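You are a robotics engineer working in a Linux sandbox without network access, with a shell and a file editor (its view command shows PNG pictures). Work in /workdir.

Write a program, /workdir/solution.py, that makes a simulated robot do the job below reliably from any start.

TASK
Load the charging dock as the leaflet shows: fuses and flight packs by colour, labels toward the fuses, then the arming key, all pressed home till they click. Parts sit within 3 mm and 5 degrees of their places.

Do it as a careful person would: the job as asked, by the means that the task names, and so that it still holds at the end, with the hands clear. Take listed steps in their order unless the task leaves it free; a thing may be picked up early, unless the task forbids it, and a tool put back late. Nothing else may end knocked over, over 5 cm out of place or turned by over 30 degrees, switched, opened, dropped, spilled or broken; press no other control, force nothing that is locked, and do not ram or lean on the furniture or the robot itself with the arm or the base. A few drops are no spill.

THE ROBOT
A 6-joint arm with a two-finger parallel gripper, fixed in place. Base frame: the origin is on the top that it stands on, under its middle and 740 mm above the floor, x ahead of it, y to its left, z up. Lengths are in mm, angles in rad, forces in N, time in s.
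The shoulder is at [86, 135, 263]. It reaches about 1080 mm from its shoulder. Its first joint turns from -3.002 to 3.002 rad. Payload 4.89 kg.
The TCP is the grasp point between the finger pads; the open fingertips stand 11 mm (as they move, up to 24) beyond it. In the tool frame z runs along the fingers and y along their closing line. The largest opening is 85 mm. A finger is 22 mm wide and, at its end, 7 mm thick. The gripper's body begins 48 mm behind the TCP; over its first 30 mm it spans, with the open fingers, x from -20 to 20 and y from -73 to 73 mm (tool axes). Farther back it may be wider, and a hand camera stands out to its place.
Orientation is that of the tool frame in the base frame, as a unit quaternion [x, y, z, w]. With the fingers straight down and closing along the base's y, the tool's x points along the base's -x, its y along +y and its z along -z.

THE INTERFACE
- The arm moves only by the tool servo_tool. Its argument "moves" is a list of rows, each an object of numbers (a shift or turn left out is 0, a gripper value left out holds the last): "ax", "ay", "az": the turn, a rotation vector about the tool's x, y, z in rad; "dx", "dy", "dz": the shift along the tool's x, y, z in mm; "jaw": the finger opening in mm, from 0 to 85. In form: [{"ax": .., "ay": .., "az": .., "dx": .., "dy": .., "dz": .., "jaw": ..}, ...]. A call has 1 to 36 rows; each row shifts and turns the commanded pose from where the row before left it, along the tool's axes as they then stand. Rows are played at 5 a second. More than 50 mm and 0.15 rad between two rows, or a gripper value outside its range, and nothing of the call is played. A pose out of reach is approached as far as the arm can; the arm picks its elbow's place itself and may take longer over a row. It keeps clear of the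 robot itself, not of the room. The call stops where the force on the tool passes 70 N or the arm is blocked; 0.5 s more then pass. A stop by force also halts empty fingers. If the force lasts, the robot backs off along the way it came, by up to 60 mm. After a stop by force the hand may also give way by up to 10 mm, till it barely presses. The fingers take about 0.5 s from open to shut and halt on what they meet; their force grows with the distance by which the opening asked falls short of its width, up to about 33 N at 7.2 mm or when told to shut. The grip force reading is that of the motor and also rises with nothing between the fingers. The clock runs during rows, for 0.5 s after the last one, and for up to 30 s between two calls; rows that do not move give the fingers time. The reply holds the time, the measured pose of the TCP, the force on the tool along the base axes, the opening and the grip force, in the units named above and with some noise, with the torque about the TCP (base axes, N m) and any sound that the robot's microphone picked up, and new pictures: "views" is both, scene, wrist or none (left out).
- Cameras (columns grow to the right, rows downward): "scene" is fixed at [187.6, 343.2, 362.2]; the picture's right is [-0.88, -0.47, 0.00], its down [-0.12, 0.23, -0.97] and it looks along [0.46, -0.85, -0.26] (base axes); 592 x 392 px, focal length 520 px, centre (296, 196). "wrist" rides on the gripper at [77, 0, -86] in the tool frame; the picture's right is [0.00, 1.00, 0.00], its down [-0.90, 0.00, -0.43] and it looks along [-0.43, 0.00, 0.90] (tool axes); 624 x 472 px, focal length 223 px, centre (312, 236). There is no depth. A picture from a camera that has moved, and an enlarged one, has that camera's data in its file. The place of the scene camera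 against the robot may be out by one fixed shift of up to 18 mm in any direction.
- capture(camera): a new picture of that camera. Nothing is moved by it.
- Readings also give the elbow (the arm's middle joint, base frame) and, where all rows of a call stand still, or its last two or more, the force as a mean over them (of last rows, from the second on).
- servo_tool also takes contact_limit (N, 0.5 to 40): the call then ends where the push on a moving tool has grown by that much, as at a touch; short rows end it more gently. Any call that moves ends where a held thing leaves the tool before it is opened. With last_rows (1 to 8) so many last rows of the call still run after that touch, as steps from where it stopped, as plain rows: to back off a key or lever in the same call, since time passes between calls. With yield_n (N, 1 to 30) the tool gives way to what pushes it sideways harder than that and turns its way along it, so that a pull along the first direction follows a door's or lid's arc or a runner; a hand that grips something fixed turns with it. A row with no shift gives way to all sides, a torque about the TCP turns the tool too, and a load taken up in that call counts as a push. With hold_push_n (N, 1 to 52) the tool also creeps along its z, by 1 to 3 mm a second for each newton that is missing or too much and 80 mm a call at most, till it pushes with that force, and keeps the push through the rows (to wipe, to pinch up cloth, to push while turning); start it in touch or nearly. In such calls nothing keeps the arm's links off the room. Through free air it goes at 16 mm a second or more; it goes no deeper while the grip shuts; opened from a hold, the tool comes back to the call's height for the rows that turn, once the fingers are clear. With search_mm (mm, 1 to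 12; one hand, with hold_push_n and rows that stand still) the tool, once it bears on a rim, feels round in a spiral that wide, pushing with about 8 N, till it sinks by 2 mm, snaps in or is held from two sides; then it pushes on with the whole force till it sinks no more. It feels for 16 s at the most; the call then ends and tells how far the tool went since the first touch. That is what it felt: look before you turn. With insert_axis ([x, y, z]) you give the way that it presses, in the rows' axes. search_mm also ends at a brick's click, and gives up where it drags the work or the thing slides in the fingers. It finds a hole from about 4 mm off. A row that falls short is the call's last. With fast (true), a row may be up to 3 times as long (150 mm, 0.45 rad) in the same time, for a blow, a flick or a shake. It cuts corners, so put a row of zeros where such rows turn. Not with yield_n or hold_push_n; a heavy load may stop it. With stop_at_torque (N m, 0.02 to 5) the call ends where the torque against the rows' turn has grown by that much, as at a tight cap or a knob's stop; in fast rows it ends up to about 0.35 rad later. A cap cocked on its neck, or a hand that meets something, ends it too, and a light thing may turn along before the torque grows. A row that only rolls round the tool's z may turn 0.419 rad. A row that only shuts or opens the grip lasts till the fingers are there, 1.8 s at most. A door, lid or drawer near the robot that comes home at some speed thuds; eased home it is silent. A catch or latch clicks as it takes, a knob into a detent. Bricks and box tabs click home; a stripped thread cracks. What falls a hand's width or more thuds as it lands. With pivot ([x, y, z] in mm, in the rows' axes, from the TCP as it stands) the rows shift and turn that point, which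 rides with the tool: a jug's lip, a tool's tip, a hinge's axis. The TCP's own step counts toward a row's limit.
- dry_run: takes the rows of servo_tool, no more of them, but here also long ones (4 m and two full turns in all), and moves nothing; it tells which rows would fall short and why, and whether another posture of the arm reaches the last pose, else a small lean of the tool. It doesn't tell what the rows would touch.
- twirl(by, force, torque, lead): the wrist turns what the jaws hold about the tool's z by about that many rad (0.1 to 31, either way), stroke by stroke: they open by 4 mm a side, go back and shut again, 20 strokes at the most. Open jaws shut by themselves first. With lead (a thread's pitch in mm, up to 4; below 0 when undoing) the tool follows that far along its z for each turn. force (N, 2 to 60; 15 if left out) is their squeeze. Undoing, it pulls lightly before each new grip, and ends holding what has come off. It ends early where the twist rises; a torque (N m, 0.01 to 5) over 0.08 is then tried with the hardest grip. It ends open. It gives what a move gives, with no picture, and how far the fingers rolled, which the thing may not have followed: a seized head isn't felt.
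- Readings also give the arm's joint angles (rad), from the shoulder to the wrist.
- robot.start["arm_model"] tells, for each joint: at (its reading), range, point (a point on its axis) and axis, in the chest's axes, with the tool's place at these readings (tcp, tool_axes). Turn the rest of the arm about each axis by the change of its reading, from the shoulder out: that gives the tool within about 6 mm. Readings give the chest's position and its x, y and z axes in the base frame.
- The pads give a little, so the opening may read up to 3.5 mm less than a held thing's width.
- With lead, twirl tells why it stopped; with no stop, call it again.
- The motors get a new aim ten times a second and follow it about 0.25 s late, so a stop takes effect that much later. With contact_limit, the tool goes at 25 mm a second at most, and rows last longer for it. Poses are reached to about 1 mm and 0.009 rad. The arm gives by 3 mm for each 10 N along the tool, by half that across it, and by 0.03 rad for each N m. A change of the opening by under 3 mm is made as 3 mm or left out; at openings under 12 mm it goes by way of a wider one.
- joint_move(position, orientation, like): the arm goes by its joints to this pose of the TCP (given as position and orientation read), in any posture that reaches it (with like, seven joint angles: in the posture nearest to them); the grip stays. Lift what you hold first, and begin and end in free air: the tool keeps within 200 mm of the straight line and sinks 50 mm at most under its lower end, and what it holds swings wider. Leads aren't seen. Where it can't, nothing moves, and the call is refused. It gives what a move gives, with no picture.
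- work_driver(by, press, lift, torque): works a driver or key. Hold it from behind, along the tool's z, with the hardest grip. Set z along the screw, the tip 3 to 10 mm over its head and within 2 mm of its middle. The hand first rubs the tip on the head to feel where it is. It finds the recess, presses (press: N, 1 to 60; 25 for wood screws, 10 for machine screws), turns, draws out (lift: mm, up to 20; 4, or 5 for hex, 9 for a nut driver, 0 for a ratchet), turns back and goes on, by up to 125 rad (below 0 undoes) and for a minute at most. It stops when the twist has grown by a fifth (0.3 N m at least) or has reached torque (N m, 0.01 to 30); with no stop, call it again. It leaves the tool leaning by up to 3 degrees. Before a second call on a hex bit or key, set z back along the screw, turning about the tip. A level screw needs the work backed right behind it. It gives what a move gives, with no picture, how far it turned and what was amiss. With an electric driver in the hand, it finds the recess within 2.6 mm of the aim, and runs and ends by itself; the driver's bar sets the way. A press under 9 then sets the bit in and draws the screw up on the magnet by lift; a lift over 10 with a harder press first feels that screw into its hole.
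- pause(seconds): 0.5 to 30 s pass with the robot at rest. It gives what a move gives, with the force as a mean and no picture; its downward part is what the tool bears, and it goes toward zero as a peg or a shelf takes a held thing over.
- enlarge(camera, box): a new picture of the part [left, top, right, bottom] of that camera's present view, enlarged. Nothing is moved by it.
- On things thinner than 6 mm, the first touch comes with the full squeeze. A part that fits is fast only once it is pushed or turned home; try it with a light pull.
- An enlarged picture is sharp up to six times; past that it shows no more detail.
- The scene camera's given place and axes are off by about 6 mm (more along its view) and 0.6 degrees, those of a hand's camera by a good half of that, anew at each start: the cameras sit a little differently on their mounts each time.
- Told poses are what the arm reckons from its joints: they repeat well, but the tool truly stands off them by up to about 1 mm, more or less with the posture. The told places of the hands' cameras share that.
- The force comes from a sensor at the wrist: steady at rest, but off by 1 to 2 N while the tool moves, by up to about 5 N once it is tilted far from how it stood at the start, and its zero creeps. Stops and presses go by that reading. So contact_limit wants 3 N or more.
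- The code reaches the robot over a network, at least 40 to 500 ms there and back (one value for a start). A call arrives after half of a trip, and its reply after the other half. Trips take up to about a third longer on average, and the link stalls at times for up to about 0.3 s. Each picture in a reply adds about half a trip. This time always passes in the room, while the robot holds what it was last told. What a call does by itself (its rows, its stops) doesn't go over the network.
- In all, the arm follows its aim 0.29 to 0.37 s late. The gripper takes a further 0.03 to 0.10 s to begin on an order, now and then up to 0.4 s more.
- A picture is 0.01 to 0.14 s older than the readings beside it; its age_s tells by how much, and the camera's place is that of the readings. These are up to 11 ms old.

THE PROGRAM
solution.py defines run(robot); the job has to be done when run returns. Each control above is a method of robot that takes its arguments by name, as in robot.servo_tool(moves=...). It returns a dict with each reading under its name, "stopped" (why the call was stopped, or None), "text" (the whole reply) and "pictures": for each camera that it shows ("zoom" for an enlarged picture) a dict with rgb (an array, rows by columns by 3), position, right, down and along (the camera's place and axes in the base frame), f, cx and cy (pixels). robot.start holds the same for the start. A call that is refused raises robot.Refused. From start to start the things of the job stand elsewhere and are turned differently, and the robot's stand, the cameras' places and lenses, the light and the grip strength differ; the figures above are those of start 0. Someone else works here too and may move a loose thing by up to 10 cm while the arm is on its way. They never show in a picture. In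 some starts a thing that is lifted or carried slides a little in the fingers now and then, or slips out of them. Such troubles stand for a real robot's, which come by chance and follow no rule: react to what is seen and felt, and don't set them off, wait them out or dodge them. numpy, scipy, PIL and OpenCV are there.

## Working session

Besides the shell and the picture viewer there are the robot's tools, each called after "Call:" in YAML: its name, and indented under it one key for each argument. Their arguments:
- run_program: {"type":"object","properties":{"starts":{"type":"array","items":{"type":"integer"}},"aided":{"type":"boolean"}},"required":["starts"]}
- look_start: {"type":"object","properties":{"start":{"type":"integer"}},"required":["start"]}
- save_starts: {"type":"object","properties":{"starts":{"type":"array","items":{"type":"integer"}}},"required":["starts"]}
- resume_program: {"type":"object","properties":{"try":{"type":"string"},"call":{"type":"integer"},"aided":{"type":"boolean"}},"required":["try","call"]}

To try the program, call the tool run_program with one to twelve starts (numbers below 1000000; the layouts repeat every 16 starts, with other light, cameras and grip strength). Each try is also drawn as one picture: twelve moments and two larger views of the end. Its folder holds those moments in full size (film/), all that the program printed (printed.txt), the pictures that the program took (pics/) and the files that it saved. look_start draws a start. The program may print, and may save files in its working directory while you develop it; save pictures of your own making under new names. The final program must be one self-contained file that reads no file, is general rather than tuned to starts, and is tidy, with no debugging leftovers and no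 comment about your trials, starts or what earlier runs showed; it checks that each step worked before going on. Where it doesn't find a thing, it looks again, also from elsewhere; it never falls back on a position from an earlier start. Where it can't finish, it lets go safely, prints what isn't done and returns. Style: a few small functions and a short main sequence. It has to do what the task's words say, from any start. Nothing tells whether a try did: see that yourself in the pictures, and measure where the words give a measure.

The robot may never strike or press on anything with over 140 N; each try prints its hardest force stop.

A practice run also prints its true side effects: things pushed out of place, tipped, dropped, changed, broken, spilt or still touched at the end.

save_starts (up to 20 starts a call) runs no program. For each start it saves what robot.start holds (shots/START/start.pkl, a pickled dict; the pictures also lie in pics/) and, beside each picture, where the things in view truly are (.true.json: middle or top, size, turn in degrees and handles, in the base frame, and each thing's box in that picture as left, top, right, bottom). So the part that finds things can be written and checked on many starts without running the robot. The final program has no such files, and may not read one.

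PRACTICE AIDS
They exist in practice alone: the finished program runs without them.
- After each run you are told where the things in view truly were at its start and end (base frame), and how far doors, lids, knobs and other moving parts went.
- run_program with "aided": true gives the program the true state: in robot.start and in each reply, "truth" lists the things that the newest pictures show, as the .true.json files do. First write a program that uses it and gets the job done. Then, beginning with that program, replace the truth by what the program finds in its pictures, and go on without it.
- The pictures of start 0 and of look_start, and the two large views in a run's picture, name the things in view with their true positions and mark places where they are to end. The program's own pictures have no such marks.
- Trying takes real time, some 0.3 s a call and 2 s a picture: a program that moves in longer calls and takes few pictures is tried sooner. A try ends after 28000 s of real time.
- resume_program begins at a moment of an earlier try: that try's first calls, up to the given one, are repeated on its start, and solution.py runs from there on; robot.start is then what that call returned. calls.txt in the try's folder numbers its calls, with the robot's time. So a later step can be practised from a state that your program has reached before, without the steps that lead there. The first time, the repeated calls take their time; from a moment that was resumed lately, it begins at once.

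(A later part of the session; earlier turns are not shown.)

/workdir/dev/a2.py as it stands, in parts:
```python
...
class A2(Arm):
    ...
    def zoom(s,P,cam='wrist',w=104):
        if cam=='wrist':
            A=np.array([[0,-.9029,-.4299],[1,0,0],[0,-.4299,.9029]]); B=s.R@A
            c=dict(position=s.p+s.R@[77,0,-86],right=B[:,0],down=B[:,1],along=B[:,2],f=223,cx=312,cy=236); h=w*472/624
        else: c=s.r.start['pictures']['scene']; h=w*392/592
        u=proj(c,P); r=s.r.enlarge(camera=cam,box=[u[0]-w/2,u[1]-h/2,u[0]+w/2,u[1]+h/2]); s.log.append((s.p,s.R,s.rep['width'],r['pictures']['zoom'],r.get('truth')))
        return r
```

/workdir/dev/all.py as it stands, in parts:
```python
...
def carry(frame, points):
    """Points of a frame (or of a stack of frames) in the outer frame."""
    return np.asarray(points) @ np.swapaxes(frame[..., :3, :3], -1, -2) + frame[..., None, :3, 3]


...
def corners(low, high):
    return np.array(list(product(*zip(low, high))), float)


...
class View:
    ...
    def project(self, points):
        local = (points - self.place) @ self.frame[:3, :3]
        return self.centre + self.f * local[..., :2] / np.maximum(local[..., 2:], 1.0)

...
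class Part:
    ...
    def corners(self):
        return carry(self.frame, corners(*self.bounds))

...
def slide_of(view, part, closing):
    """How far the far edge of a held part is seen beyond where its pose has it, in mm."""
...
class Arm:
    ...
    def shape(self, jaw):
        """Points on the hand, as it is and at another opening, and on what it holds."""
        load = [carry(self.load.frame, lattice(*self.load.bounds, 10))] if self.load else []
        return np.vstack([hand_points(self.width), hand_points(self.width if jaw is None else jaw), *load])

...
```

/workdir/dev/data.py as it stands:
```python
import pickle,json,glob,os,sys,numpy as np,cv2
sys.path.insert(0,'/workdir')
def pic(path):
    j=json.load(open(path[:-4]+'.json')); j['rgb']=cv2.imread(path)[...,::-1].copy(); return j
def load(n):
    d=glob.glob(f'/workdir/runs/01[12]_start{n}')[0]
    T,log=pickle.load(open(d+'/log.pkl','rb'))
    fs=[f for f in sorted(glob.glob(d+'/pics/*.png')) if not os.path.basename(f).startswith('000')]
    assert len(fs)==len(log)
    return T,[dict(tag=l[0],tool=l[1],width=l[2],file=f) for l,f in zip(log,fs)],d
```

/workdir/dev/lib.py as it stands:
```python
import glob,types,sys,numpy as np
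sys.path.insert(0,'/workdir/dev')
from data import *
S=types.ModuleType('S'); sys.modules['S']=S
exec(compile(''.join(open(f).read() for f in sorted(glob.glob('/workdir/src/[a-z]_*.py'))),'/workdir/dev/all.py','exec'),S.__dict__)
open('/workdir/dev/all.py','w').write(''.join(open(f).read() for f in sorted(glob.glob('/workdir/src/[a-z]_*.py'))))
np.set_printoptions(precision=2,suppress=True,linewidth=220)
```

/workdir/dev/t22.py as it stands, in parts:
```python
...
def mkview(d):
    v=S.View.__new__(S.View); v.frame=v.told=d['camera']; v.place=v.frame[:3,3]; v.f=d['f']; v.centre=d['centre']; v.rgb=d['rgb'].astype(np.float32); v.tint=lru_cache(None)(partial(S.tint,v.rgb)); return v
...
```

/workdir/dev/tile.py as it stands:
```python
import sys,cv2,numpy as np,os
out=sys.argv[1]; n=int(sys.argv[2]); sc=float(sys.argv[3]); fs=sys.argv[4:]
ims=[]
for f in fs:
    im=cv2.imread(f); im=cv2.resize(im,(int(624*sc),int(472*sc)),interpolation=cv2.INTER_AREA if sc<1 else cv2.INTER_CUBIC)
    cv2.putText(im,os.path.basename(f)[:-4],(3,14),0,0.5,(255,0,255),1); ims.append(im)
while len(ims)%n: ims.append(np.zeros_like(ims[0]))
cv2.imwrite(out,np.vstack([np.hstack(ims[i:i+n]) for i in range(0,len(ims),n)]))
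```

```bash
cd /workdir && for s in 48 53 55 56 57 59 60; do echo == $s; grep -B7 -A1 -m2 TROUBLE runs/017_start$s/log.txt | cut -c1-170; done
```

```text
== 48
      heard snap servo_tool call 336
      press [0.9 0.6 0.3] [ 0.2 -3.2 11.4]
      ease [1.  0.6 0.4] [-4.5  5.  -1.4]
   seated True [1.  0.6 0.4] short -4.3 590.6
call 339 the red fuse of channel 4 <- fuse [ 555.8 -247.2    0.5] [ 546.2 -420.1    0.5] 1.5 18.9 [0. 0.]
   line up 48 0.08 [0.1 0.2 0.1] 1.81
   down [ 0.5 -0.2  0.6] True [-0.1 -0.2  0.9]
TROUBLE the fingers did not close on the blue fuse as they should (0.0 mm) call 349
   dock 112 112 0.13 [-0.2 -0.   0.2] 0.06 view [ -1.2 -54.9 291.3]
== 53
   line up 48 0.08 [-0.3 -0.1  0.1] 1.11
   down [ 0.1  0.3 -0.2] False [-0.5  1.   0.5]
   off centre -0.08
   took 4.8 33.8 736.4
   in hand -0.4 truth [-0.2  0.2 -0.3] -0.69 0.16
   set [0.7 0.2 0.6] True
   no part yellow fuse [699.9  97.9   5.1] fuse [704.5  98.    1.3] 0.62
TROUBLE the yellow fuse is not where it was put call 414
   dock 112 112 0.14 [ 0.1 -0.1 -0. ] 0.07 view [ -5.8 -53.4 302.1]
== 55
call 730 the arming key <- key [ 905.1 -340.4  -46.8] home 9.91 10.0 [45. 45.]
   line up 48 0.08 [0.1 0.1 0. ] 0.1
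   down [ 0.4 -0.1  0.3] False [-0.3  1.2 -1.3]
   off centre -0.35
   took 10.5 26.5 1295.7
   dock 79 62 0.08 [ 0.2  0.3 -0.1] 0.09 view [111.7   5.2 202.2]
   in hand 0.0 truth [ 0.8  0.2 -0.3] -0.14 0.03
TROUBLE there is no room for the fingers call 744
   in hand 0.0 truth [0.6 0.3 0.1] -0.07 0.04
== 56
call 309 the red fuse of channel 4 <- fuse [704.4  -6.5   2.1] home 6.54 18.9 [45. 45.]
   line up 48 0.12 [-0.  -0.   0.1] 0.22
   down [ 0.1 -1.2 -0.5] False [-0.2 -1.4  3.5]
   off centre 1.13
   took 18.8 32.0 505.3
   dock 112 112 0.1 [-0.2  0.1 -0.1] 0.03 view [  0.2 -62.7 185.5]
   in hand -5.2 truth [ 0.6  0.3 -1.1] 0.56 0.07
TROUBLE the red fuse slid in the fingers call 324
   in hand -0.2 truth [-0.6 -0.5 -0.7] 0.12 -0.23
--
   seated True [-0.1 -0.7  0.6] short -18.2 1017.3
call 644 the red pack of channel 4 <- pack [698.2  81.4  24.9] home 2.48 30.0 [0. 0.]
   line up 48 0.31 [ 0.4  0.2 -0.2] 0.48
   down [ 0.2 -0.2  0.1] False [-0.8  0.7  0.6]
   off centre 0.55
   took 30.0 36.7 1038.3
      STOP stopped in row 4: the held thing left the tool; the commanded pose is now the measured one call 657
TROUBLE the part slipped from the fingers call 657
   dock 110 110 0.12 [-0.1 -0.2 -0.1] 0.22 view [ -5.  -51.5 294.4]
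== 57
   seated True [0.3 0.6 0.1] short -17.5 833.6
call 494 the yellow pack of channel 3 <- pack [774.4  55.6 -35.2] home 3.65 30.0 [20. 20.]
   line up 48 0.28 [-0.1 -0.2  0.3] 1.6
   down [ 0.   0.1 -0.1] False [ 0.  -0.8  0.2]
   off centre -0.02
   took 30.0 39.8 860.4
      STOP stopped in row 5: the held thing left the tool; the commanded pose is now the measured one call 507
TROUBLE the part slipped from the fingers call 507
   dock 112 110 0.11 [-0.1  0.   0. ] 0.15 view [ -1.3 -53.6 298. ]
--
      press [ 0.6 -0.7  5.1] [2.2 1.5 7.9]
      press [ 0.9 -0.6  4.6] [ 0.2  0.9 10.8]
      press [ 0.6 -0.5  3.6] [ 2.7  3.1 14.7]
      heard snap servo_tool call 642
      press [ 0.7 -0.5 -0.5] [ 2.1  0.4 12.5]
      ease [ 0.7 -0.4 -0.5] [-0.8 -2.7  2.3]
   seated True [ 0.7 -0.4 -0.5] short -18.9 1080.2
TROUBLE no yellow pack can be taken call 645
   dock 109 107 0.1 [-0.2 -0.   0.1] 0.08 view [ -2.2 -53.1 298.5]
== 59
      press [-0.2  0.2  3.9] [ 2.1 -3.5 12. ]
      press [-0.2  0.1  3.8] [ 3.7 -3.  15.6]
      press [0.1 0.4 2.4] [ 0.6 -2.5 14.1]
      heard snap servo_tool call 374
      press [ 0.4  0.5 -0.6] [ 1.9 -3.1 10.6]
      ease [ 0.5  0.4 -0.6] [-1.4  4.   2.3]
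   seated True [ 0.5  0.4 -0.6] short -2.2 602.1
TROUBLE no red fuse can be taken call 377
   dock 112 112 0.13 [-0.  0.  1.] 0.23 view [ -1.6 -52.4 300.4]
== 60
```

```bash
cd /workdir && echo == 48; grep -E "^call|  part|no part|survey|TROUBLE|calib|missing" runs/017_start48/log.txt | cut -c1-150 | head -36; echo == 59;  grep -E "^call|  part .*fuse|no part|survey|TROUBLE|calib|missing" runs/017_start59/log.txt | cut -c1-150 | head -28; echo == 57; grep -E "^call.*pack|  part yellow pack|no part|survey|TROUBLE|calib|missing" runs/017_start57/log.txt | cut -c1-150 | head -24
```

```text
== 48
calibrated [ 464.8 -520.9   34. ] [ 2.1  1.6  4.5  0.5  0.  -0.1] [1.3 1.8 1.7 2.1 2.4]
survey 10 0 15 54.1
   part green key [ 392.2 -321.8   13.7] moved [-0.  -0.   2.7] 0.24 [0. 0. 1.] yaw -151.42
   part blue fuse [ 328.  -392.1    2.4] moved [-0.2  0.5  0.4] 0.14 [0. 1. 0.] yaw -58.45
   part yellow fuse [ 512.3 -320.8   10.2] moved [-0.9  0.2 -0.8] 0.13 [ 0. -1. -0.] yaw -160.48
   part red pack [ 602.4 -429.    25. ] moved [2.4 2.3 3. ] 0.2 [0. 0. 1.] yaw -170.14
   part blue pack [ 617.6 -616.2   25.3] moved [ 0.2 -5.4  3.3] 0.17 [0. 0. 1.] yaw 84.62
   part yellow pack [ 726.9 -537.7   25. ] moved [ 9.9 -2.9  3. ] 0.34 [0. 0. 1.] yaw -11.31
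   part yellow pack [ 656.2 -499.2   25.9] moved [ 4.8 -6.  23.9] 0.4 [0. 0. 1.] yaw -144.12
   part red pack [ 581.3 -372.7   25.5] moved [1.7 0.4 3.5] 0.22 [0. 0. 1.] yaw 79.38
   part blue pack [ 604.2 -326.1   25.3] moved [-7.8  0.8  3.3] 0.39 [0. 0. 1.] yaw -12.9
   part red fuse [ 578.7 -289.1    6.8] moved [-1.  -0.4  1.8] 0.19 [-0.4 -0.9  0. ] yaw 45.51
   part blue fuse [ 555.8 -247.2    2.5] moved [-0.9 -0.   0.5] 0.18 [0. 1. 0.] yaw 108.14
   part yellow fuse [ 508.2 -196.7    2.9] moved [-0.9  0.1  0.9] 0.17 [0. 1. 0.] yaw 135.09
   part red fuse [ 428.3 -247.3   10.9] moved [ 0.1 -0.1 -0.1] 0.22 [ 0. -1. -0.] yaw -89.93
call 111 the blue fuse of channel 1 <- fuse [ 328.  -392.1    0.4] [ 498.2 -420.1    0.5] 9.04 18.9 [10. 10.]
   part blue fuse [ 498.9 -419.9    2.3] moved [ 0.7  0.2 -0.2] 0.16 [ 0. -1. -0.] yaw 15.17
call 139 the blue fuse of channel 1 <- fuse [ 498.9 -419.9    0.2] home 7.27 18.9 [45. 45.]
call 172 the red fuse of channel 2 <- fuse [ 428.3 -247.3    8.9] [ 434.2 -372.1    2.7] 11.82 19.3 [ 0.  22.9]
   part red fuse [ 432.8 -374.2    2.5] moved [-1.3 -2.1 -2.2] 0.14 [-0.  1. -0.] yaw 120.01
call 198 the red fuse of channel 2 <- fuse [ 432.8 -374.2    0.5] home 5.86 18.9 [55. 35.]
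call 267 the yellow fuse of channel 3 <- fuse [ 508.2 -196.7    0.9] [ 434.2 -372.1    0.5] 7.98 18.9 [0. 0.]
   part yellow fuse [ 434.8 -372.4    2.9] moved [ 0.7 -0.3  0.4] 0.21 [ 0. -1. -0.] yaw -60.44
call 294 the yellow fuse of channel 3 <- fuse [ 434.8 -372.4    0.9] home 5.33 18.9 [55. 35.]
call 339 the red fuse of channel 4 <- fuse [ 555.8 -247.2    0.5] [ 546.2 -420.1    0.5] 1.5 18.9 [0. 0.]
TROUBLE the fingers did not close on the blue fuse as they should (0.0 mm) call 349
survey 10 9 1 656.7
   part blue fuse [ 547.3 -218.3    2.4] moved [-0.6 -0.9  0.4] 0.14 [0. 1. 0.] yaw 107.21
call 380 the red fuse of channel 4 <- pack [ 604.2 -326.1   23.3] [ 546.2 -420.1   23. ] 2.4 30.0 [0. 0.]
   part blue pack [ 546.5 -419.2   25.5] moved [0.3 0.8 0.5] 0.27 [0. 0. 1.] yaw -60.15
call 405 the red fuse of channel 4 <- fuse [ 578.7 -289.1    4.8] [ 434.2 -372.1    0.5] 10.38 19.3 [10.1 13.9]
   part red fuse [ 433.8 -372.2    2.5] moved [-0.4 -0.1 -0. ] 0.12 [0. 1. 0.] yaw 119.39
call 429 the red fuse of channel 4 <- fuse [ 433.8 -372.2    0.5] home 5.85 18.9 [55. 35.]
call 459 the blue fuse of channel 5 <- fuse [ 547.3 -218.3    0.4] [ 434.2 -372.1    0.5] 8.09 18.9 [5. 5.]
   part blue fuse [ 434.2 -372.4    2.7] moved [ 0.  -0.3  0.2] 0.21 [0. 1. 0.] yaw 119.34
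call 485 the blue fuse of channel 5 <- fuse [ 434.2 -372.4    0.7] home 5.64 18.9 [55. 35.]
== 59
calibrated [ 528.5 -452.7   36.5] [ 1.7  0.6 -3.2  0.7  0.2 -0.1] [1.2 1.5 1.9 1.  0.8]
survey 10 0 13 51.7
   no part red fuse [ 479.9 -234.2    2.5] fuse [ 479.8 -234.1    2.5] 0.56
   part yellow fuse [ 464.8 -292.2    1.8] moved [-0.3 -0.1 -0.2] 0.14 [-0.  1. -0.] yaw 65.08
   part blue fuse [ 525.8 -198.9    9.7] moved [ 0.1 -0.1 -1.3] 0.2 [ 0. -1. -0.] yaw 75.27
   part red fuse [ 678.7 -215.5    2.2] moved [-0.6  1.2  0.2] 0.17 [-0.  1. -0.] yaw -153.43
   part blue fuse [ 603.6 -160.2    1.8] moved [ 0.  -0.  -0.2] 0.16 [0. 1. 0.] yaw 149.5
   part yellow fuse [553.5 -77.6   1.8] moved [-0.6 -0.1 -0.2] 0.11 [0. 1. 0.] yaw 172.15
missing Counter({('fuse', 'red'): 1})
survey 10 12 1 202.5
   no part red fuse [ 480.  -233.8    5.5] fuse [ 479.8 -234.1    2.6] 0.57
missing Counter({('fuse', 'red'): 1})
survey 10 11 2 241.5
   no part red fuse [ 480.2 -233.9    2.5] fuse [ 480.  -234.2    2.6] 0.56
missing Counter({('fuse', 'red'): 1})
call 168 the blue fuse of channel 1 <- fuse [ 603.6 -160.2    2.3] [ 517.2 -308.5    3. ] 9.29 18.9 [10. 10.]
   part blue fuse [ 517.  -307.6    2. ] moved [-0.2  1.  -0.5] 0.2 [ 0. -1. -0.] yaw 0.65
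call 193 the blue fuse of channel 1 <- fuse [ 517.  -307.6    2.5] home 7.25 18.9 [50. 40.]
call 227 the red fuse of channel 2 <- fuse [ 678.7 -215.5    2.7] [ 517.2 -308.5    5.2] 9.26 18.9 [ 0.  22.9]
   part red fuse [ 517.5 -307.8    2.1] moved [ 0.4  0.7 -2.6] 0.12 [ 0. -1. -0.] yaw -0.28
call 253 the red fuse of channel 2 <- fuse [ 517.5 -307.8    2.6] home 6.99 18.9 [50. 40.]
call 323 the yellow fuse of channel 3 <- fuse [ 464.8 -292.2    2.3] [ 485.2 -276.5    5.2] 8.81 18.9 [ 5.  17.9]
   part yellow fuse [ 486.1 -277.4    1.9] moved [ 1.  -0.9 -2.8] 0.08 [-0.  1. -0.] yaw 120.14
call 349 the yellow fuse of channel 3 <- fuse [ 486.1 -277.4    2.4] home 6.17 18.9 [55. 35.]
TROUBLE no red fuse can be taken call 377
survey 10 9 1 641.7
   no part red fuse [ 479.7 -233.3    2.5] fuse [ 479.9 -234.1    2.7] 0.58
missing Counter({('fuse', 'red'): 1})
== 57
calibrated [1000.2 -129.5  -24.8] [ 1.6 -0.8 -2.2  0.4  0.3 -0.7] [0.8 1.4 1.5 1.1 1. ]
survey 10 0 14 56.5
   part yellow pack [ 859.3 -114.9   25.4] moved [3.5 2.7 3.4] 0.27 [0. 0. 1.] yaw 58.65
   part yellow pack [774.4  55.6  25.7] moved [ 5.3 -1.9  3.7] 0.37 [0. 0. 1.] yaw 91.16
call 403 the blue pack of channel 1 <- key [ 986.5 -298.5  -47. ] [ 909.5 -290.   -46.9] 1.96 20.8 [15. 15.]
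call 429 the blue pack of channel 1 <- pack [811.5   4.1 -35.4] home 3.41 19.0 [10. 10.]
call 462 the red pack of channel 2 <- pack [ 747.  -128.8  -35.1] home 4.12 30.0 [30. 30.]
call 494 the yellow pack of channel 3 <- pack [774.4  55.6 -35.2] home 3.65 30.0 [20. 20.]
TROUBLE the part slipped from the fingers call 507
survey 10 4 2 898.5
   no part green key [ 854.1 -441.1  -52.8] key [ 854.1 -441.1  -52.8] inf
   part yellow pack [922.4   7.6  15.1] moved [ 1.3 -0.7 -6.9] 0.53 [0. 1. 0.] yaw 129.39
call 543 the yellow pack of channel 3 <- pack [ 859.3 -114.9  -35.4] home 3.67 30.0 [20. 20.]
call 578 the red pack of channel 4 <- pack [ 836.9 -180.7  -35.3] home 2.98 30.0 [15. 15.]
call 611 the blue pack of channel 5 <- pack [829.6 -51.  -35. ] home 2.65 30.0 [5. 5.]
TROUBLE no yellow pack can be taken call 645
survey 10 1 2 1128.5
   no part green key [ 837.3 -454.6  -58.8] key [ 837.3 -454.6  -58.8] inf
   part yellow pack [922.3   7.4  14.9] moved [ 1.5 -0.8 -7.1] 0.55 [0. 1. 0.] yaw 129.3
TROUBLE no yellow pack can be taken call 681
survey 10 1 1 1195.3
   part yellow pack [922.6   7.6  15. ] moved [ 1.4 -0.  -7. ] 0.53 [0. 1. 0.] yaw 129.14
TROUBLE no yellow pack can be taken call 711
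survey 10 2 0 1252.3
```

```bash
cd /workdir && grep -h "no part" runs/01[57]_start*/log.txt | awk '{print $3,$4,$NF}' | sort | uniq -c | tr '\n' ';'; echo; grep -h "^   part" runs/017_start*/log.txt | sed 's/moved \[[^]]*\]//; s/\[[^]]*\]//g' | awk '$4>0.36{print $2,$3,$4}' | sort | uniq -c | tr '\n' ';'; echo;  grep -h "line up" runs/017_start*/log.txt | awk '$4>0.45{print $3,$4}' | tr '\n' ';'; cat > dev/t25.py <<'E'
from lib import *
import os
def zooms(run,point,r=12):
    out=[]
    for f in sorted(glob.glob(f'/workdir/runs/{run}/pics/*zoom.png'),key=lambda f:int(os.path.basename(f).split('_')[0])):
        j=json.load(open(f[:-4]+'.json'))
        l=(np.array(point)-j['position'])@np.column_stack([j['right'],j['down'],j['along']])
        if l[2]>150 and np.hypot(j['cx']+j['f']*l[0]/l[2]-312,j['cy']+j['f']*l[1]/l[2]-236)*l[2]/j['f']<r: out.append(f)
    return out
if __name__=='__main__':
    a=zooms('017_start59',[480,-234,2.5]); b=zooms('017_start57',[922,7,-45]); c=zooms('017_start53',[702,98,2.5])
    print(len(a),len(b),len(c))
    os.system('python3 tile.py /tmp/m.png 6 0.37 '+' '.join(a[:3]+a[-3:]+b[:3]+c[-11:-8]+c[-8:-2]))
E
cd dev; python3 t25.py
```

```text
      1 blue pack 1.12;      1 blue pack 1.21;      1 green key 0.77;     12 green key inf;      2 red fuse 0.56;      2 red fuse 0.57;      1 red fuse 0.58;      1 red pack 1.08;      1 red pack 1.2;      1 yellow fuse 0.62;      1 yellow fuse 1.12;      1 yellow fuse 1.17;      1 yellow fuse 1.22;      3 yellow fuse inf;      1 yellow pack 0.55;      1 yellow pack 0.57;      1 yellow pack 1.0;      1 yellow pack 1.19;
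      1 blue fuse 0.37;      1 blue pack 0.37;      1 blue pack 0.38;      1 blue pack 0.39;      1 green key 0.4;      1 red fuse 0.54;      1 red pack 0.44;      1 red pack 0.46;      1 yellow fuse 0.38;      2 yellow pack 0.37;      2 yellow pack 0.4;      1 yellow pack 0.41;      1 yellow pack 0.49;      1 yellow pack 0.5;      1 yellow pack 0.51;      1 yellow pack 0.52;      2 yellow pack 0.53;      2 yellow pack 0.55;
48 0.55;48 0.49;48 0.47;48 0.47;20 17 10
```

View /tmp/m.png

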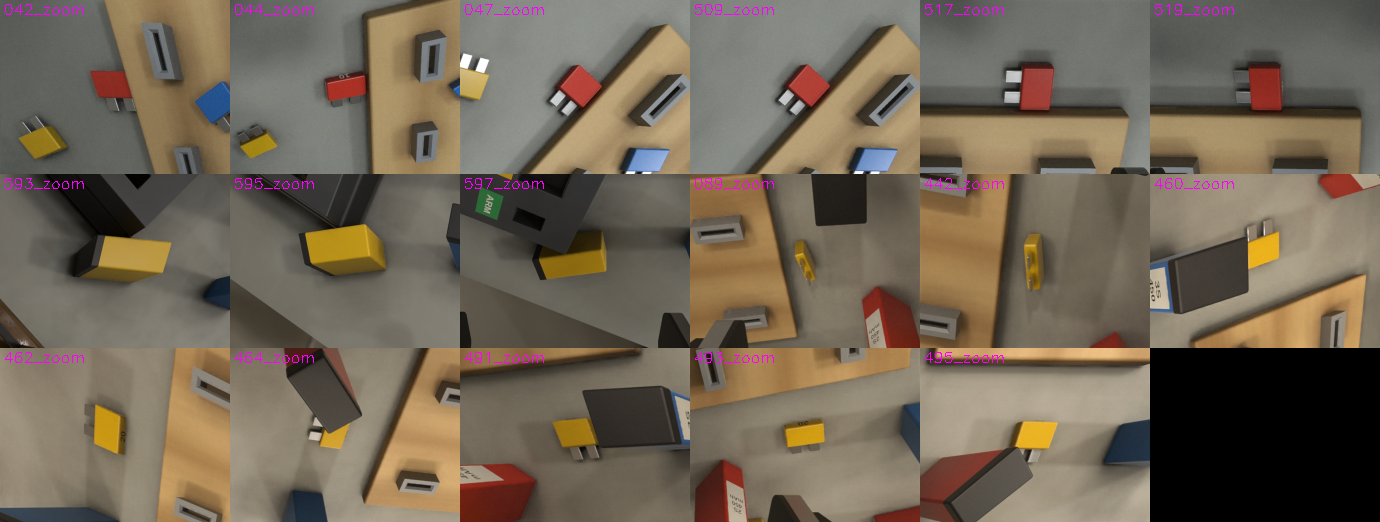

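```bash
cd /workdir && cat > dev/t26.py <<'E'
from lib import *
import gzip
from t22 import mkview
tiles=[]; al=[]
for f in sorted(glob.glob('/workdir/runs/%s_start*/dump.pkl.gz'%sys.argv[1])):
    for i,d in enumerate(pickle.load(gzip.open(f))):
        part=S.Part(d['kind'],d['colour'],d['tool']@d['load'])
        v=mkview(d); r=S.slide_of(v,part,d['tool'][:3,1]); t=d['truth']
        al.append(r)
        if t[0] is None: t=[np.zeros(3),0,0]
        if abs(r)>1.7 or np.linalg.norm(t[0])>2.2 or abs(t[1])>4 or abs(t[2])>4:
            print(f[-22:-12],i,d['kind'],d['colour'],round(r,1),'truth',t[0],round(t[1],1),round(t[2],1))
            im=np.ascontiguousarray(d['rgb']); P=v.project(S.carry(part.frame,S.corners(-part.half,part.half)))
            for a in range(8):
                for b in range(a):
                    if bin(a^b).count('1')==1: cv2.line(im,tuple(np.int32(P[a]*4)),tuple(np.int32(P[b]*4)),(255,255,255),1,cv2.LINE_AA,2)
            tiles.append(cv2.resize(im[40:440,110:510],(280,280),interpolation=cv2.INTER_AREA))
print(len(al),np.percentile(al,[1,5,50,95,99]))
tiles=tiles[:15]
while len(tiles)%5: tiles.append(0*tiles[0])
cv2.imwrite('/tmp/m.png',np.vstack([np.hstack(tiles[i:i+5]) for i in range(0,len(tiles),5)])[...,::-1])
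E
cd dev; python3 t26.py 017; cd ..; grep -c "probe" runs/017_start*/log.txt | tr '\n' ' ' | sed 's/runs\/017_//g; s/\/log.txt//g'; echo; grep -h "probe" runs/017_start*/log.txt | sort | uniq -c | tr '\n' ';'; grep -c "on top" runs/017_start*/log.txt | grep -v ":0"; grep -h -E "STOP|travel gap" runs/017_start*/log.txt | cut -c1-150; grep -h heard runs/017_start*/log.txt | awk '{print $2}' | sort | uniq -c
```

```text
17_start48 1 fuse blue 0.0 truth [-0.41  0.08 -2.45] -0.4 -1.1
17_start48 4 fuse yellow -1.2 truth [ 0.38 -0.29 -2.34] -0.2 -0.0
17_start48 6 pack blue 0.4 truth [ 0.35 -0.87 -2.29] 0.8 0.2
17_start48 7 fuse red -0.6 truth [-0.36 -0.79 -2.18] -1.1 -1.9
17_start48 11 fuse yellow -1.4 truth [ 0.86 -0.52 -2.56] 0.0 -0.4
17_start48 14 pack red 0.0 truth [ 0.55 -1.02 -2.43] -0.2 -0.1
17_start48 17 pack blue 1.8 truth [0.45 1.15 1.85] 0.8 0.1
17_start48 19 key green 0.0 truth [ 0.32 -0.74 -2.27] -0.2 0.8
17_start49 3 fuse yellow -1.8 truth [-0.66  0.79  0.54] 0.2 -0.3
17_start53 0 fuse blue -2.4 truth [-1.13 -0.29 -2.02] -1.1 3.2
17_start53 1 fuse blue 1.8 truth [ 0.95  0.11 -0.08] 0.6 0.7
17_start55 0 fuse blue -2.6 truth [ 0.15  0.23 -0.54] 0.2 0.2
17_start56 6 fuse red -5.2 truth [ 0.59  0.27 -1.07] 0.6 0.1
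17_start56 18 pack blue 1.6 truth [ 0.95 -0.45  3.92] -0.3 0.2
17_start56 20 key green 0.8 truth [ 0.78 -0.48  2.07] -0.4 -0.2
17_start57 11 pack blue 0.0 truth [0.09 0.38 2.43] 1.7 0.4
17_start59 4 fuse yellow -2.0 truth [-0.42  0.32 -1.08] 0.1 0.2
17_start60 0 fuse blue -2.2 truth [ 0.21 -0.46 -1.12] -0.0 0.2
17_start60 4 fuse red -2.0 truth [ 0.15  0.27 -0.44] 2.0 0.2
209 [-2.38 -1.4   0.    1.    1.6 ]
start48:22 start49:15 start53:13 start54:0 start55:15 start56:15 start57:11 start58:13 start59:30 start60:15 start62:13 start63:16 
     11    probe 0 -1;    141    probe 0 0;     19    probe 0 1;      7    probe 1 0;runs/017_start58/log.txt:1
runs/017_start60/log.txt:1
      STOP stopped in row 4: the held thing left the tool; the commanded pose is now the measured one call 657
      STOP stopped in row 5: the held thing left the tool; the commanded pose is now the measured one call 507
   travel gap 71.2 None [ 208.  -222.3  140.3] [ 183.3 -198.5  152.9] 214.9 -1.04
   travel gap 70.93 None [ 207.4 -222.4  140.4] [ 183.3 -198.5  152.9] 214.9 -1.04
   travel gap 70.93 None [ 207.4 -222.4  140.4] [ 183.3 -198.5  152.9] 214.9 -1.04
    141 snap
```

View /tmp/m.png

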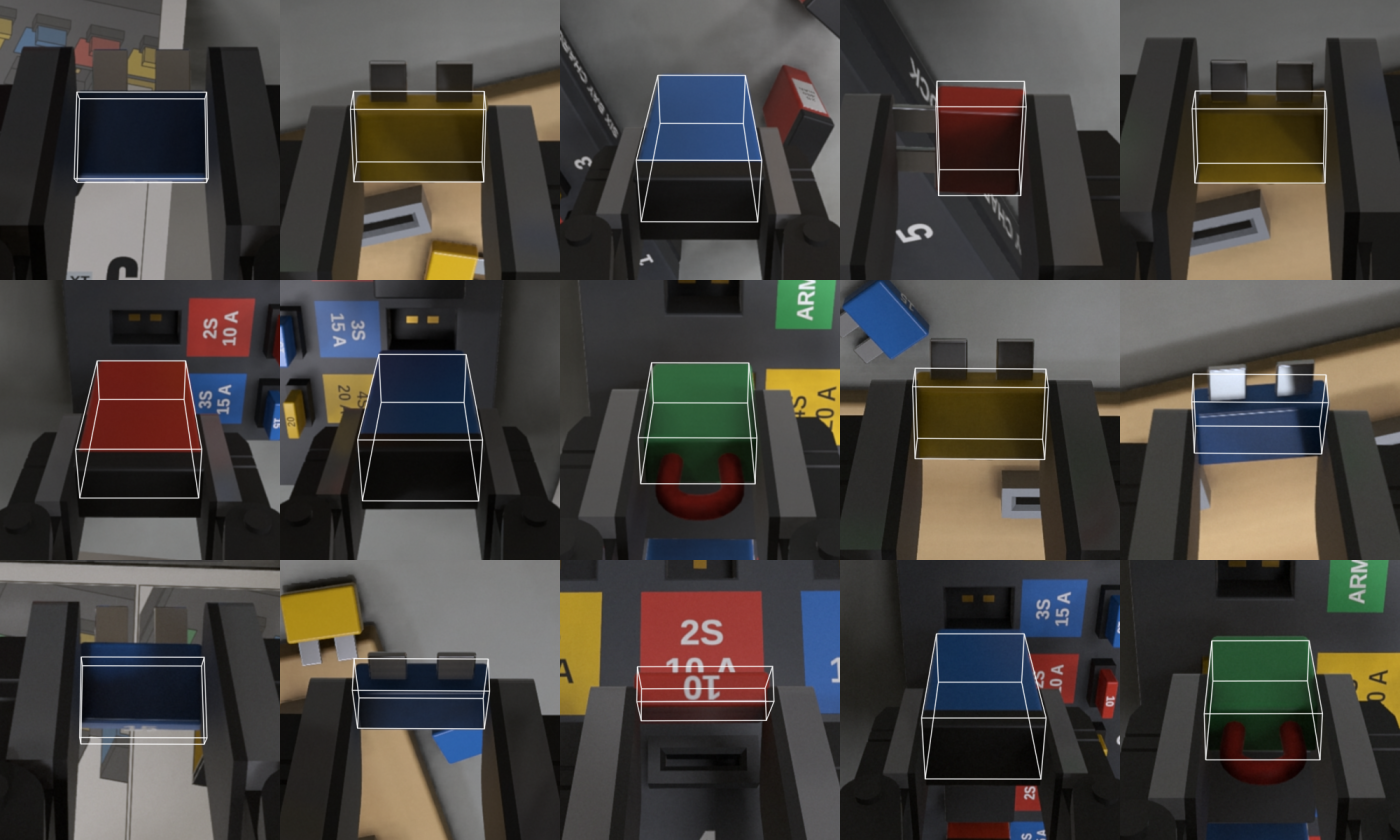

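```bash
cd /workdir && grep -E "^call.*home|probe|press|in hand|seated" runs/017_start59/log.txt | cut -c1-110 | awk '/probe/{printf "\n%s :",$0; next} /press/{gsub(/press/,""); gsub(/ +/," "); printf "%s",$0; next} {printf "\n%s",$0}' | cut -c1-260 | head -48
```

```text
   in hand 0.0 truth [ 1.3  0.2 -0.4] 0.09 1.12
call 193 the blue fuse of channel 1 <- fuse [ 517.  -307.6    2.5] home 7.25 18.9 [50. 40.]
   in hand 0.0 truth [ 1.2 -0.4 -1. ] -0.18 -0.66
   probe 0 0 : [-0.1 0. 6.1] [0.1 0.2 1.3] [-0.1 0. 5.8] [ 0.7 -1.8 4. ] [-0.2 -0.1 5.3] [ 0.8 -2.2 6.6] [-0.3 -0. 5. ] [ 0.9 -4. 8.5] [-0. -0. 4.6] [ 2.1 -3.9 10.8] [-0. -0. 4.2] [ 2.3 -3.7 12.3] [-0.2 -0.1 4. ] [ 0.7 -2.7 13.8] [ 0.2 -0.1 2.7] [-0.3 -3.4 13.
   seated True [ 0.3  0.3 -0.3] short -3.5 359.3
   in hand 0.0 truth [ 1.3 -0.3 -0.2] 0.13 -0.29
call 253 the red fuse of channel 2 <- fuse [ 517.5 -307.8    2.6] home 6.99 18.9 [50. 40.]
   in hand 0.0 truth [ 1.2 -0.7 -0.6] 0.68 -1.06
   probe 0 0 : [-0.5 0.2 5.8] [-0.4 -0.1 1.2] [-0.6 0.2 5.6] [ 0.2 -2. 4. ] [-0.7 0.2 4.9] [ 0.9 -2.4 6.1] [-0.7 0.2 4.5] [ 0.3 -4.4 8.3] [-1. -0.1 4.4] [ 1.9 -2. 11. ] [-0.9 0. 4.4] [ 2.9 -4.2 13.4]
   probe 0 1 : [-0.1 1.4 5.9] [-0.5 -0.4 0.6] [-0.3 1.7 6.1] [ 0.4 -2. 4.3] [-0.5 1.4 5.9] [ 1.4 -2.3 6.5] [-0.5 1.3 5.7] [ 2.4 -3.7 10.3] [-0.7 0.9 5.3] [ 2. -4.5 11.9]
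   probe 0 -1 : [-0.4 -0.9 5.3] [0.2 0.5 1.2] [-0.7 -0.7 4.8] [0.5 1.1 4.7] [-0.4 -0.5 4.4] [ 0.6 -3.8 7.9] [-0.4 -0.6 4.3] [ 2.6 -1.6 11.5]
   probe 1 0 : [ 1. -0.1 7.2] [ 0.6 -0.3 -0.3] [1.3 0.2 5.9] [-0.1 -2.6 2.2] [1. 0.1 5.5] [ 1.4 -4. 3. ] [ 1. -0. 5.1] [ 0.7 -3.2 5.8] [1. 0.2 4.7] [ 0.6 -5.2 7.8] [1. 0.1 4.5] [ 1.8 -2.7 8.7] [1.2 0.3 3.3] [-0.1 -2. 10.3] [1. 0.5 2.8] [ 1.9 -4.6 12.4] [1. 0.1
   seated True [ 1.3 -0.  -1.1] short -4.0 507.9
   in hand -2.0 truth [-0.4  0.3 -1.1] 0.06 0.2
call 349 the yellow fuse of channel 3 <- fuse [ 486.1 -277.4    2.4] home 6.17 18.9 [55. 35.]
   in hand 0.2 truth [ 0.7 -0.5 -0.2] -0.12 0.18
   probe 0 0 : [0.4 0.4 5.7] [-0.8 1.2 1.3] [-0. 0.4 5.3] [ 0.2 -2.1 4.5] [-0.1 0.6 4.9] [-0.1 -3.7 7.6] [-0.1 0.6 4.7] [ 0.7 -4. 8.3] [-0.2 0.2 3.9] [ 2.1 -3.5 12. ] [-0.2 0.1 3.8] [ 3.7 -3. 15.6] [0.1 0.4 2.4] [ 0.6 -2.5 14.1] [ 0.4 0.5 -0.6] [ 1.9 -3.1 10.6
   seated True [ 0.5  0.4 -0.6] short -2.2 602.1
   in hand -0.6 truth [-0.5  0.3  0. ] -0.06 -0.16
call 494 the red fuse of channel 4 <- fuse [ 469.5 -278.1    2.4] home 6.22 18.9 [60. 30.]
   in hand 0.2 truth [ 1.4 -0.1 -0.6] 0.96 0.31
   probe 0 0 : [-0.7 0.2 5.9] [-0.1 0.3 1.1] [-0.9 0.2 5.5] [ 0.1 -1.8 4.2] [-0.8 0.2 5. ] [ 1.6 -1.7 8.3] [-0.7 0.2 5. ] [ 2.6 -3.7 13.5]
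   probe 0 1 : [0.1 0.6 6.9] [ 0.3 -0.4 0.4] [-0.6 0.6 6.3] [ 0.6 -3.3 3.1] [-0.5 0.9 5.4] [ 0.1 -5. 4.9] [-0.6 0.7 4.9] [ 1. -3.2 8. ] [-0.6 0.7 4.9] [ 1.6 -4.8 11. ] [-0.6 0.6 4.8] [ 3.5 -2.6 13.3]
   probe 0 -1 : [-0.1 -1. 5.6] [-0.6 0.6 0.7] [-0.2 -0.7 5.2] [-0.3 -0.8 3. ] [-0.7 -1. 4.6] [ 1.3 -1.7 8.6] [-0.7 -1. 4.6] [ 2.3 -3.3 12.9]
   probe 1 0 : [ 1.5 -0.4 5.7] [-0.7 0.4 0.9] [ 1.5 -0.3 5.3] [-0.1 -2.3 4. ] [ 1.2 -0.2 4.6] [ 1. -1.8 7.7] [ 1. -0.2 3.6] [ 0.9 -3.8 9.4] [ 1. -0. 3.] [ 1.2 -4.2 11.8] [ 1. -0. 2.5] [-0.3 -3.5 13.9] [ 1.2 -0.1 -0.6] [-0.4 -3.5 10. ]
   seated True [ 1.2 -0.2 -0.6] short -6.2 877.3
   in hand 0.0 truth [ 1.4 -0.7 -0.2] -0.12 -1.06
call 582 the blue fuse of channel 5 <- fuse [ 470.  -276.9    2.5] home 6.0 18.9 [60. 30.]
   in hand 0.2 truth [ 1.  -0.4 -0.6] 0.73 -0.96
   probe 0 0 : [-0.5 0.2 6.7] [0.5 0.9 0.7] [-1.1 0.4 5.7] [ 0.3 -3. 4.8] [-1.2 0.4 5.4] [ 0.9 -2.4 6.5] [-1.2 0.2 5.2] [ 3.3 -2. 12.4]
   probe 0 1 : [0.1 1.2 7.5] [-0.1 0.1 -0.6] [-1. 1.6 6.4] [ 0.2 -3.1 2.3] [-1.1 1.6 5.5] [ 0.2 -4.4 3.7] [-1.2 1.8 5.2] [ 1.4 -3.7 7.7] [-0.7 1.6 4.7] [ 1.8 -1.3 12.2]
   probe 0 -1 : [-0.4 -1.5 6.5] [-0.7 -0. 1. ] [-0.4 -1.1 6.4] [-0.4 -1.7 5.4] [-0.5 -1.2 6.4] [ 0.9 -2.1 9.9] [-0.5 -1. 6.3] [ 2.3 -4. 14.7]
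   probe 1 0 : [ 1. -0.5 6.4] [-0. 0.1 0.8] [0.9 0.4 5.8] [ 0.6 -0.2 3.5] [0.8 0.7 4.8] [ 1.1 -2.3 8. ] [0.5 0.5 4. ] [ 1.5 -2.2 9. ] [0.5 0.7 3.4] [ 1.9 -4.9 11.7] [0.6 0.6 2.9] [-0.1 -3.8 14.2] [ 0.9 0.7 -0.4] [ 0.1 -3.9 10.5]
   seated True [ 0.9  0.6 -0.4] short -5.8 1016.8
   in hand 0.0 truth [ 1.2 -0.9 -0.2] 0.04 -0.02
call 668 the yellow fuse of channel 6 <- fuse [ 469.1 -260.7    2.2] home 6.55 18.9 [55. 35.]
   in hand 0.4 truth [ 1.3 -0.1 -0.2] 0.73 -1.14
   probe 0 0 : [-0.3 0.6 5.8] [-0.4 0.7 0.8] [-0.3 0.6 5.6] [ 0.4 -2.3 3.7] [-0.5 0.5 4.9] [ 0.6 -2.2 6.5] [-0.5 0.5 4.6] [ 1.6 -4.5 11.3]
   probe 0 1 : [-0.6 0.5 5.9] [-0.6 -0.1 0.1] [-0.5 0.6 5.5] [-0.1 -2.7 4.1] [-0.6 0.4 4.8] [ 1.1 -2.4 9. ] [-0.5 0.5 4.7] [ 1.2 -4.6 12.1]
   probe 0 -1 : [ 0. -1.7 6.4] [-0.6 -0.3 0.3] [ 0.2 -0.2 5.9] [-0.1 -0.3 3.2] [-0.5 -0.3 4.8] [ 1.9 -3.2 7.9] [-0.5 -0.3 4.6] [ 0.9 -2.6 9.6] [-0.4 -0.4 4.3] [ 2.6 -5.3 14.2] [ 0.2 -0.6 2.7] [ 0. -3.5 13.5] [-0. -0.5 -0.4] [ 1.5 -1.9 10.3]
   seated True [ 0.2 -0.4 -0.3] short -3.1 1136.9
call 718 the blue pack of channel 1 <- pack [ 576.9 -343.5   25.5] home 2.6 30.0 [0. 0.]
   in hand -0.8 truth [-0.1 -0.3  0.4] 0.68 0.03
   probe 0 0 : [-0.2 0. 13.1] [0.6 0.2 0.8] [-0. 0.1 12.9] [2.2 0.1 5. ] [ 0.6 -0.1 12.5] [ 4.7 -0.4 10.7] [ 0.7 -0.1 12.4] [ 6.2 -0.8 17.2]
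   probe 0 1 : [ 0.3 1.9 13.7] [-0.4 0.6 1.7] [ 0.2 1.8 13.7] [1.4 0. 7.3] [ 0.1 1.8 13.6] [ 3.6 -0.8 13.4]
   probe 0 -1 : [ 0.2 -0.8 12.8] [-0.1 1.1 1. ] [ 0.2 -0.8 12.8] [1. 0.6 5.4] [ 0.1 -0.8 12.8] [ 3.5 0.4 11.6]
   probe 1 0 : [ 1. -0.1 10.2] [-0.2 -0.6 0.1] [ 1.1 -0.1 9.2] [ 1.9 -0.2 4.4] [1.6 0. 6.1] [-1.6 -2.1 3.6] [ 1.1 -0.2 5.1] [ 2.3 -1. 8. ] [ 1.3 -0.3 4.5] [ 1.4 -0.7 11.6] [ 1.3 -0.2 3.7] [ 2.6 -1. 15.8] [ 1.4 -0.3 -0.4] [-0.4 -0.3 12.9]
```

```bash
cd /workdir && for s in 58 60; do grep -B14 -A8 "on top" runs/017_start$s/log.txt | cut -c1-100; done; grep -n -E "travel gap|survey|calib|^call 1..? " runs/017_start60/log.txt | cut -c1-140; ls runs/017_start60/film
```

```text
      press [ 0.9 -0.7  5. ] [-1.1  3.   9.8]
      press [ 0.6 -0.6  4.5] [-0.1  1.9 11.6]
      press [ 0.6 -1.4  4.3] [-2.8  1.8 14.4]
      press [ 0.1 -2.4  3.3] [-2.9  0.4 17.2]
      press [-0.  -4.2  0.8] [-4.2 -1.7 17.6]
      press [ 0.5 -4.9 -1.1] [ 0.9 -0.1 16.7]
      press [ 0.5 -5.1 -1.4] [-2.8  2.4 20.2]
      press [ 0.5 -5.1 -1.4] [-2.1  4.2 24.1]
      press [ 0.5 -5.  -1.4] [ 0.1  2.8 25.5]
      press [ 0.5 -5.  -1.5] [-1.3  2.7 30. ]
      ease [-0.2 -2.2 -0.9] [ 4.8 -5.5  4.1]
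      ease [-0.2 -2.2 -0.9] [ 4.8 -3.4  4.1]
      ease [-0.1 -2.3 -0.8] [ 2.7 -1.4  2.7]
   seated False [-0.1 -2.3 -0.8] short -4.4 714.0
   on top
      press [0.5 0.4 3.5] [0.4 0.  0.6]
      press [0.7 0.2 3.4] [-0.7 -0.4  6.2]
      press [1.  0.  3.2] [-2.6  0.  11.7]
      press [1.  0.  2.2] [-2.5  0.2 15.6]
      heard snap servo_tool call 404
      press [ 0.9  0.1 -0.9] [-1.   0.9 13.8]
      ease [-0.7  0.2 -0.5] [0.3 0.1 1.1]
call 406 the yellow fuse of channel 6 <- fuse [720.9  72.4   2.3] [807.5 162.1   2. ] 10.04 18.9 [5.
      press [-0.3  1.4  5.4] [ 0.9 -3.8  9.9]
      press [-0.5  1.6  4.5] [ 0.9 -1.4 10.5]
      press [-0.5  2.4  4. ] [ 3.2 -3.  13.9]
      press [-0.2  3.1  3.6] [ 1.5 -2.2 15.5]
      press [-0.2  3.1  2.4] [ 0.8 -0.9 15.2]
      press [-0.3  3.6  1.9] [ 1.9 -3.  18.1]
      press [-0.3  4.   0.7] [ 0.7 -2.4 19. ]
      press [-0.4  3.9  0.4] [ 1.5 -2.5 22.1]
      press [-0.4  3.9  0.3] [ 0.1 -3.9 24.1]
      press [-0.5  3.3 -0.2] [ 1.5 -5.3 27.6]
      press [-0.5  3.1 -0.4] [ 1.7 -4.9 27.8]
      press [-0.5  2.8 -0.6] [ 2.1 -4.4 30.1]
      ease [ 0.8 -1.6 -0.5] [-5.8  4.6  2.1]
   seated False [ 0.8 -1.6 -0.5] short -0.9 494.4
   on top
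      press [-0.3  0.6  2. ] [0.3 0.2 1. ]
      press [-0.4  1.   1.8] [2.  0.2 6.4]
      heard snap servo_tool call 270
      press [-0.1  0.9 -0. ] [1.3 0.5 8.4]
      ease [ 0.5  0.2 -0. ] [ 0.6 -0.2  0.6]
call 272 the red fuse of channel 2 <- fuse [ 403.  -375.4   20.6] home 1.35 5.0 [0. 0.]
   line up 48 0.11 [ 0.1 -0.   0. ] 0.34
   down [ 0.4 -0.1  0.6] False [-0.5 -0.3  0.3]
2:calibrated [ 297.4 -591.1   35.5] [-0.1 -0.9  5.7 -0.   0.4 -0.1] [0.7 0.8 0.8 0.9 0.7]
4:survey 10 0 16 58.9
19:   travel gap 71.2 None [ 208.  -222.3  140.3] [ 183.3 -198.5  152.9] 214.9 -1.04
20:   travel gap 70.93 None [ 207.4 -222.4  140.4] [ 183.3 -198.5  152.9] 214.9 -1.04
21:   travel gap 70.93 None [ 207.4 -222.4  140.4] [ 183.3 -198.5  152.9] 214.9 -1.04
24:survey 10 12 9 264.1
34:call 195 the blue fuse of channel 1 <- fuse [ 368.1 -387.3    9.8] [ 347.4 -490.2    4.2] 9.11 18.9 [15.  37.9]
00_0s.png
01_43s.png
02_102s.png
03_150s.png
04_217s.png
05_337s.png
06_474s.png
07_726s.png
08_854s.png
09_996s.png
10_1227s.png
11_1411s.png
```

View /workdir/runs/017_start60/film.png

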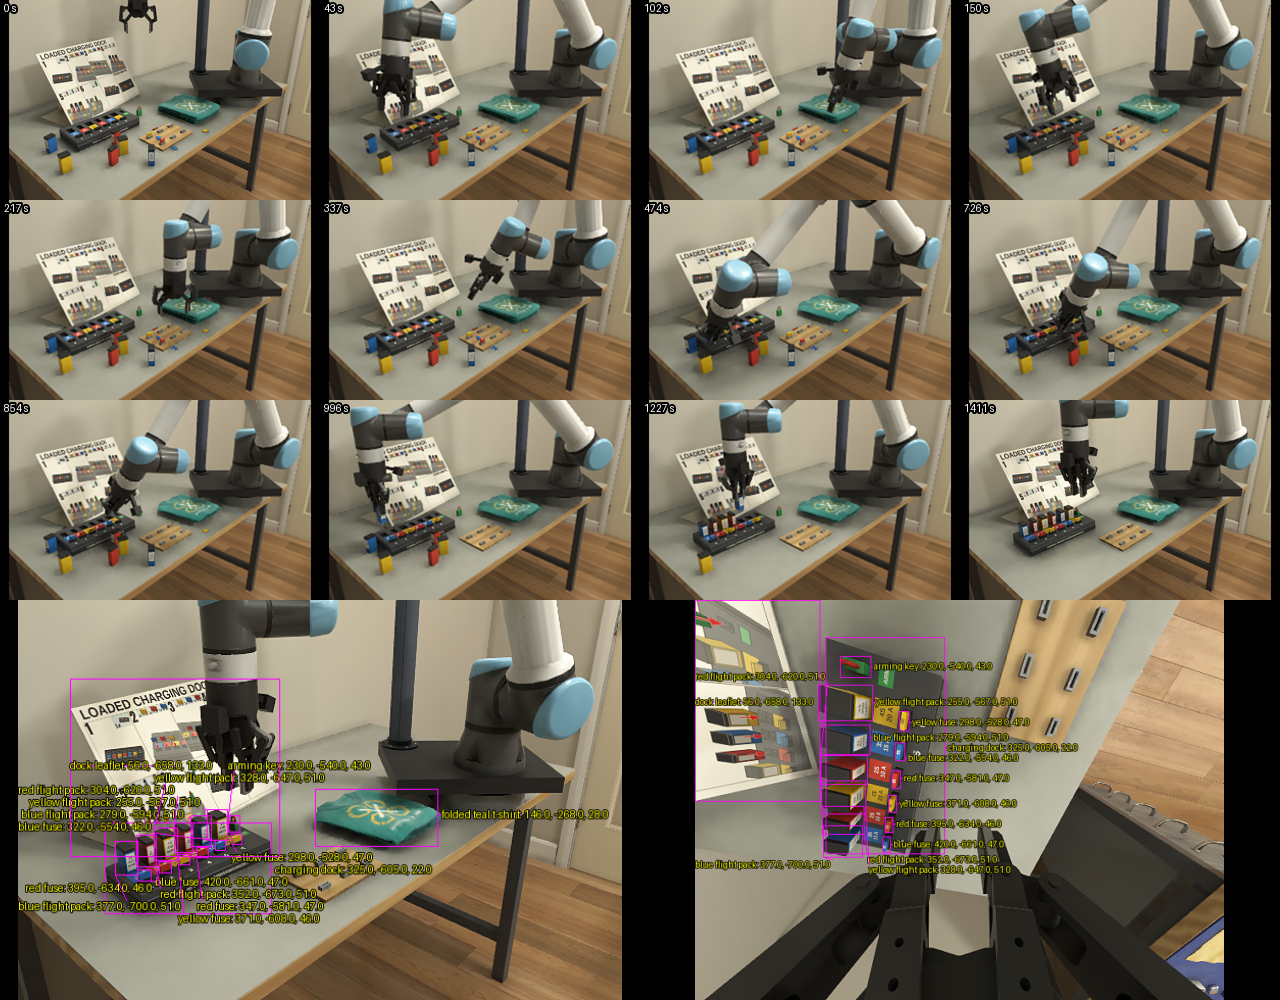

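```bash
cd /workdir && sed -n 4,36p runs/017_start60/log.txt | cut -c1-120; python3 - <<'E'
import cv2,glob,numpy as np
fs=sorted(glob.glob('/workdir/runs/017_start60/film/*.png'))[:8]
ims=[cv2.imread(f) for f in fs]; h,w=ims[0].shape[:2]; print(h,w)
ims=[cv2.resize(i[int(.3*h):int(.75*h),int(.42*w):int(.85*w)],(340,240),interpolation=cv2.INTER_CUBIC) for i in ims]
cv2.imwrite('/tmp/m.png',np.vstack([np.hstack(ims[:4]),np.hstack(ims[4:])]))
E
```

```text
survey 10 0 16 58.9
   no part green key [ 241.1 -266.3    7.5] key [ 241.1 -266.3    7.5] inf
   part green key [ 170.6 -458.2   13.7] moved [-0.  -0.6 -0.3] 0.23 [0. 0. 1.] yaw -145.44
   part red fuse [ 292.  -395.6    4.9] moved [-0.1  0.1 -0.1] 0.16 [-0.  -0.9 -0.4] yaw 137.73
   part yellow fuse [ 360.6 -417.5   21.6] moved [ 0.1  0.3 -4.4] 0.15 [0. 0. 1.] yaw 134.57
   part blue fuse [ 368.1 -387.3   10.3] moved [ 0.5  0.1 -0.7] 0.16 [ 0. -1.  0.] yaw -158.61
   part red fuse [ 403.  -375.4   21.1] moved [-1.9  0.3  4.1] 0.16 [0. 0. 1.] yaw 135.27
   no part yellow pack [ 445.6 -513.5   21.5] pack [ 439.3 -501.5   25.2] 0.57
   part red pack [ 392.3 -527.3   25.6] moved [-13.5   7.7   3.6] 0.14 [0. 0. 1.] yaw 56.69
   part red pack [ 494.7 -524.7   25.6] moved [2.8 3.9 3.6] 0.19 [0. 0. 1.] yaw -122.94
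   part yellow pack [ 522.8 -657.5   25.8] moved [ 10.4 -11.4  14.8] 0.25 [0. 0. 1.] yaw -139.04
   part blue pack [ 419.  -730.6   25.7] moved [ 3.7 -1.1  3.7] 0.37 [0. 0. 1.] yaw 56.2
   part blue pack [ 497.3 -411.8   25.7] moved [-0.4 -2.2  3.7] 0.21 [0. 0. 1.] yaw 90.29
   part blue fuse [ 420.4 -335.3    2.3] moved [-0.3 -0.4  0.3] 0.18 [0. 1. 0.] yaw -151.37
   part yellow fuse [ 311.  -214.     2.1] moved [ 0.2 -0.4  0.1] 0.16 [0. 1. 0.] yaw -48.63
   travel gap 71.2 None [ 208.  -222.3  140.3] [ 183.3 -198.5  152.9] 214.9 -1.04
   travel gap 70.93 None [ 207.4 -222.4  140.4] [ 183.3 -198.5  152.9] 214.9 -1.04
   travel gap 70.93 None [ 207.4 -222.4  140.4] [ 183.3 -198.5  152.9] 214.9 -1.04
missing Counter({('pack', 'yellow'): 1})
board score 0.68
survey 10 12 9 264.1
   no part green key [ 250.2 -522.8   34.5] key [ 250.5 -521.9   25.8] 0.77
   no part blue pack [ 302.1 -573.6   57.5] pack [ 302.4 -572.6   45.1] 1.21
   no part yellow pack [ 351.4 -626.4   57.5] pack [ 350.3 -625.2   43.3] 1.0
   no part red pack [ 374.8 -653.6   57.5] pack [ 375.8 -650.5   38.4] 1.08
   no part blue pack [ 398.4 -680.1   21.5] pack [ 397.7 -678.    43. ] 1.12
   no part red pack [ 325.7 -600.5   57.5] pack [ 328.8 -598.4   45.2] 1.2
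   no part yellow pack [ 278.  -547.4   57.5] pack [ 277.6 -545.5   51.8] 1.19
   part yellow pack [ 439.7 -501.2   26.1] moved [ 1.6 -5.3  4.1] 0.49 [0. 0. 1.] yaw 24.43
   no part yellow fuse [ 124.6 -308.7    1.5] fuse [ 124.6 -308.7    1.5] inf
call 195 the blue fuse of channel 1 <- fuse [ 368.1 -387.3    9.8] [ 347.4 -490.2    4.2] 9.11 18.9 [15.  37.9]
   line up 48 0.08 [-0.1 -0.1 -0. ] 0.13
   down [-0.  -0.1 -0.3] True [-1.   0.   1.6]
400 640
```

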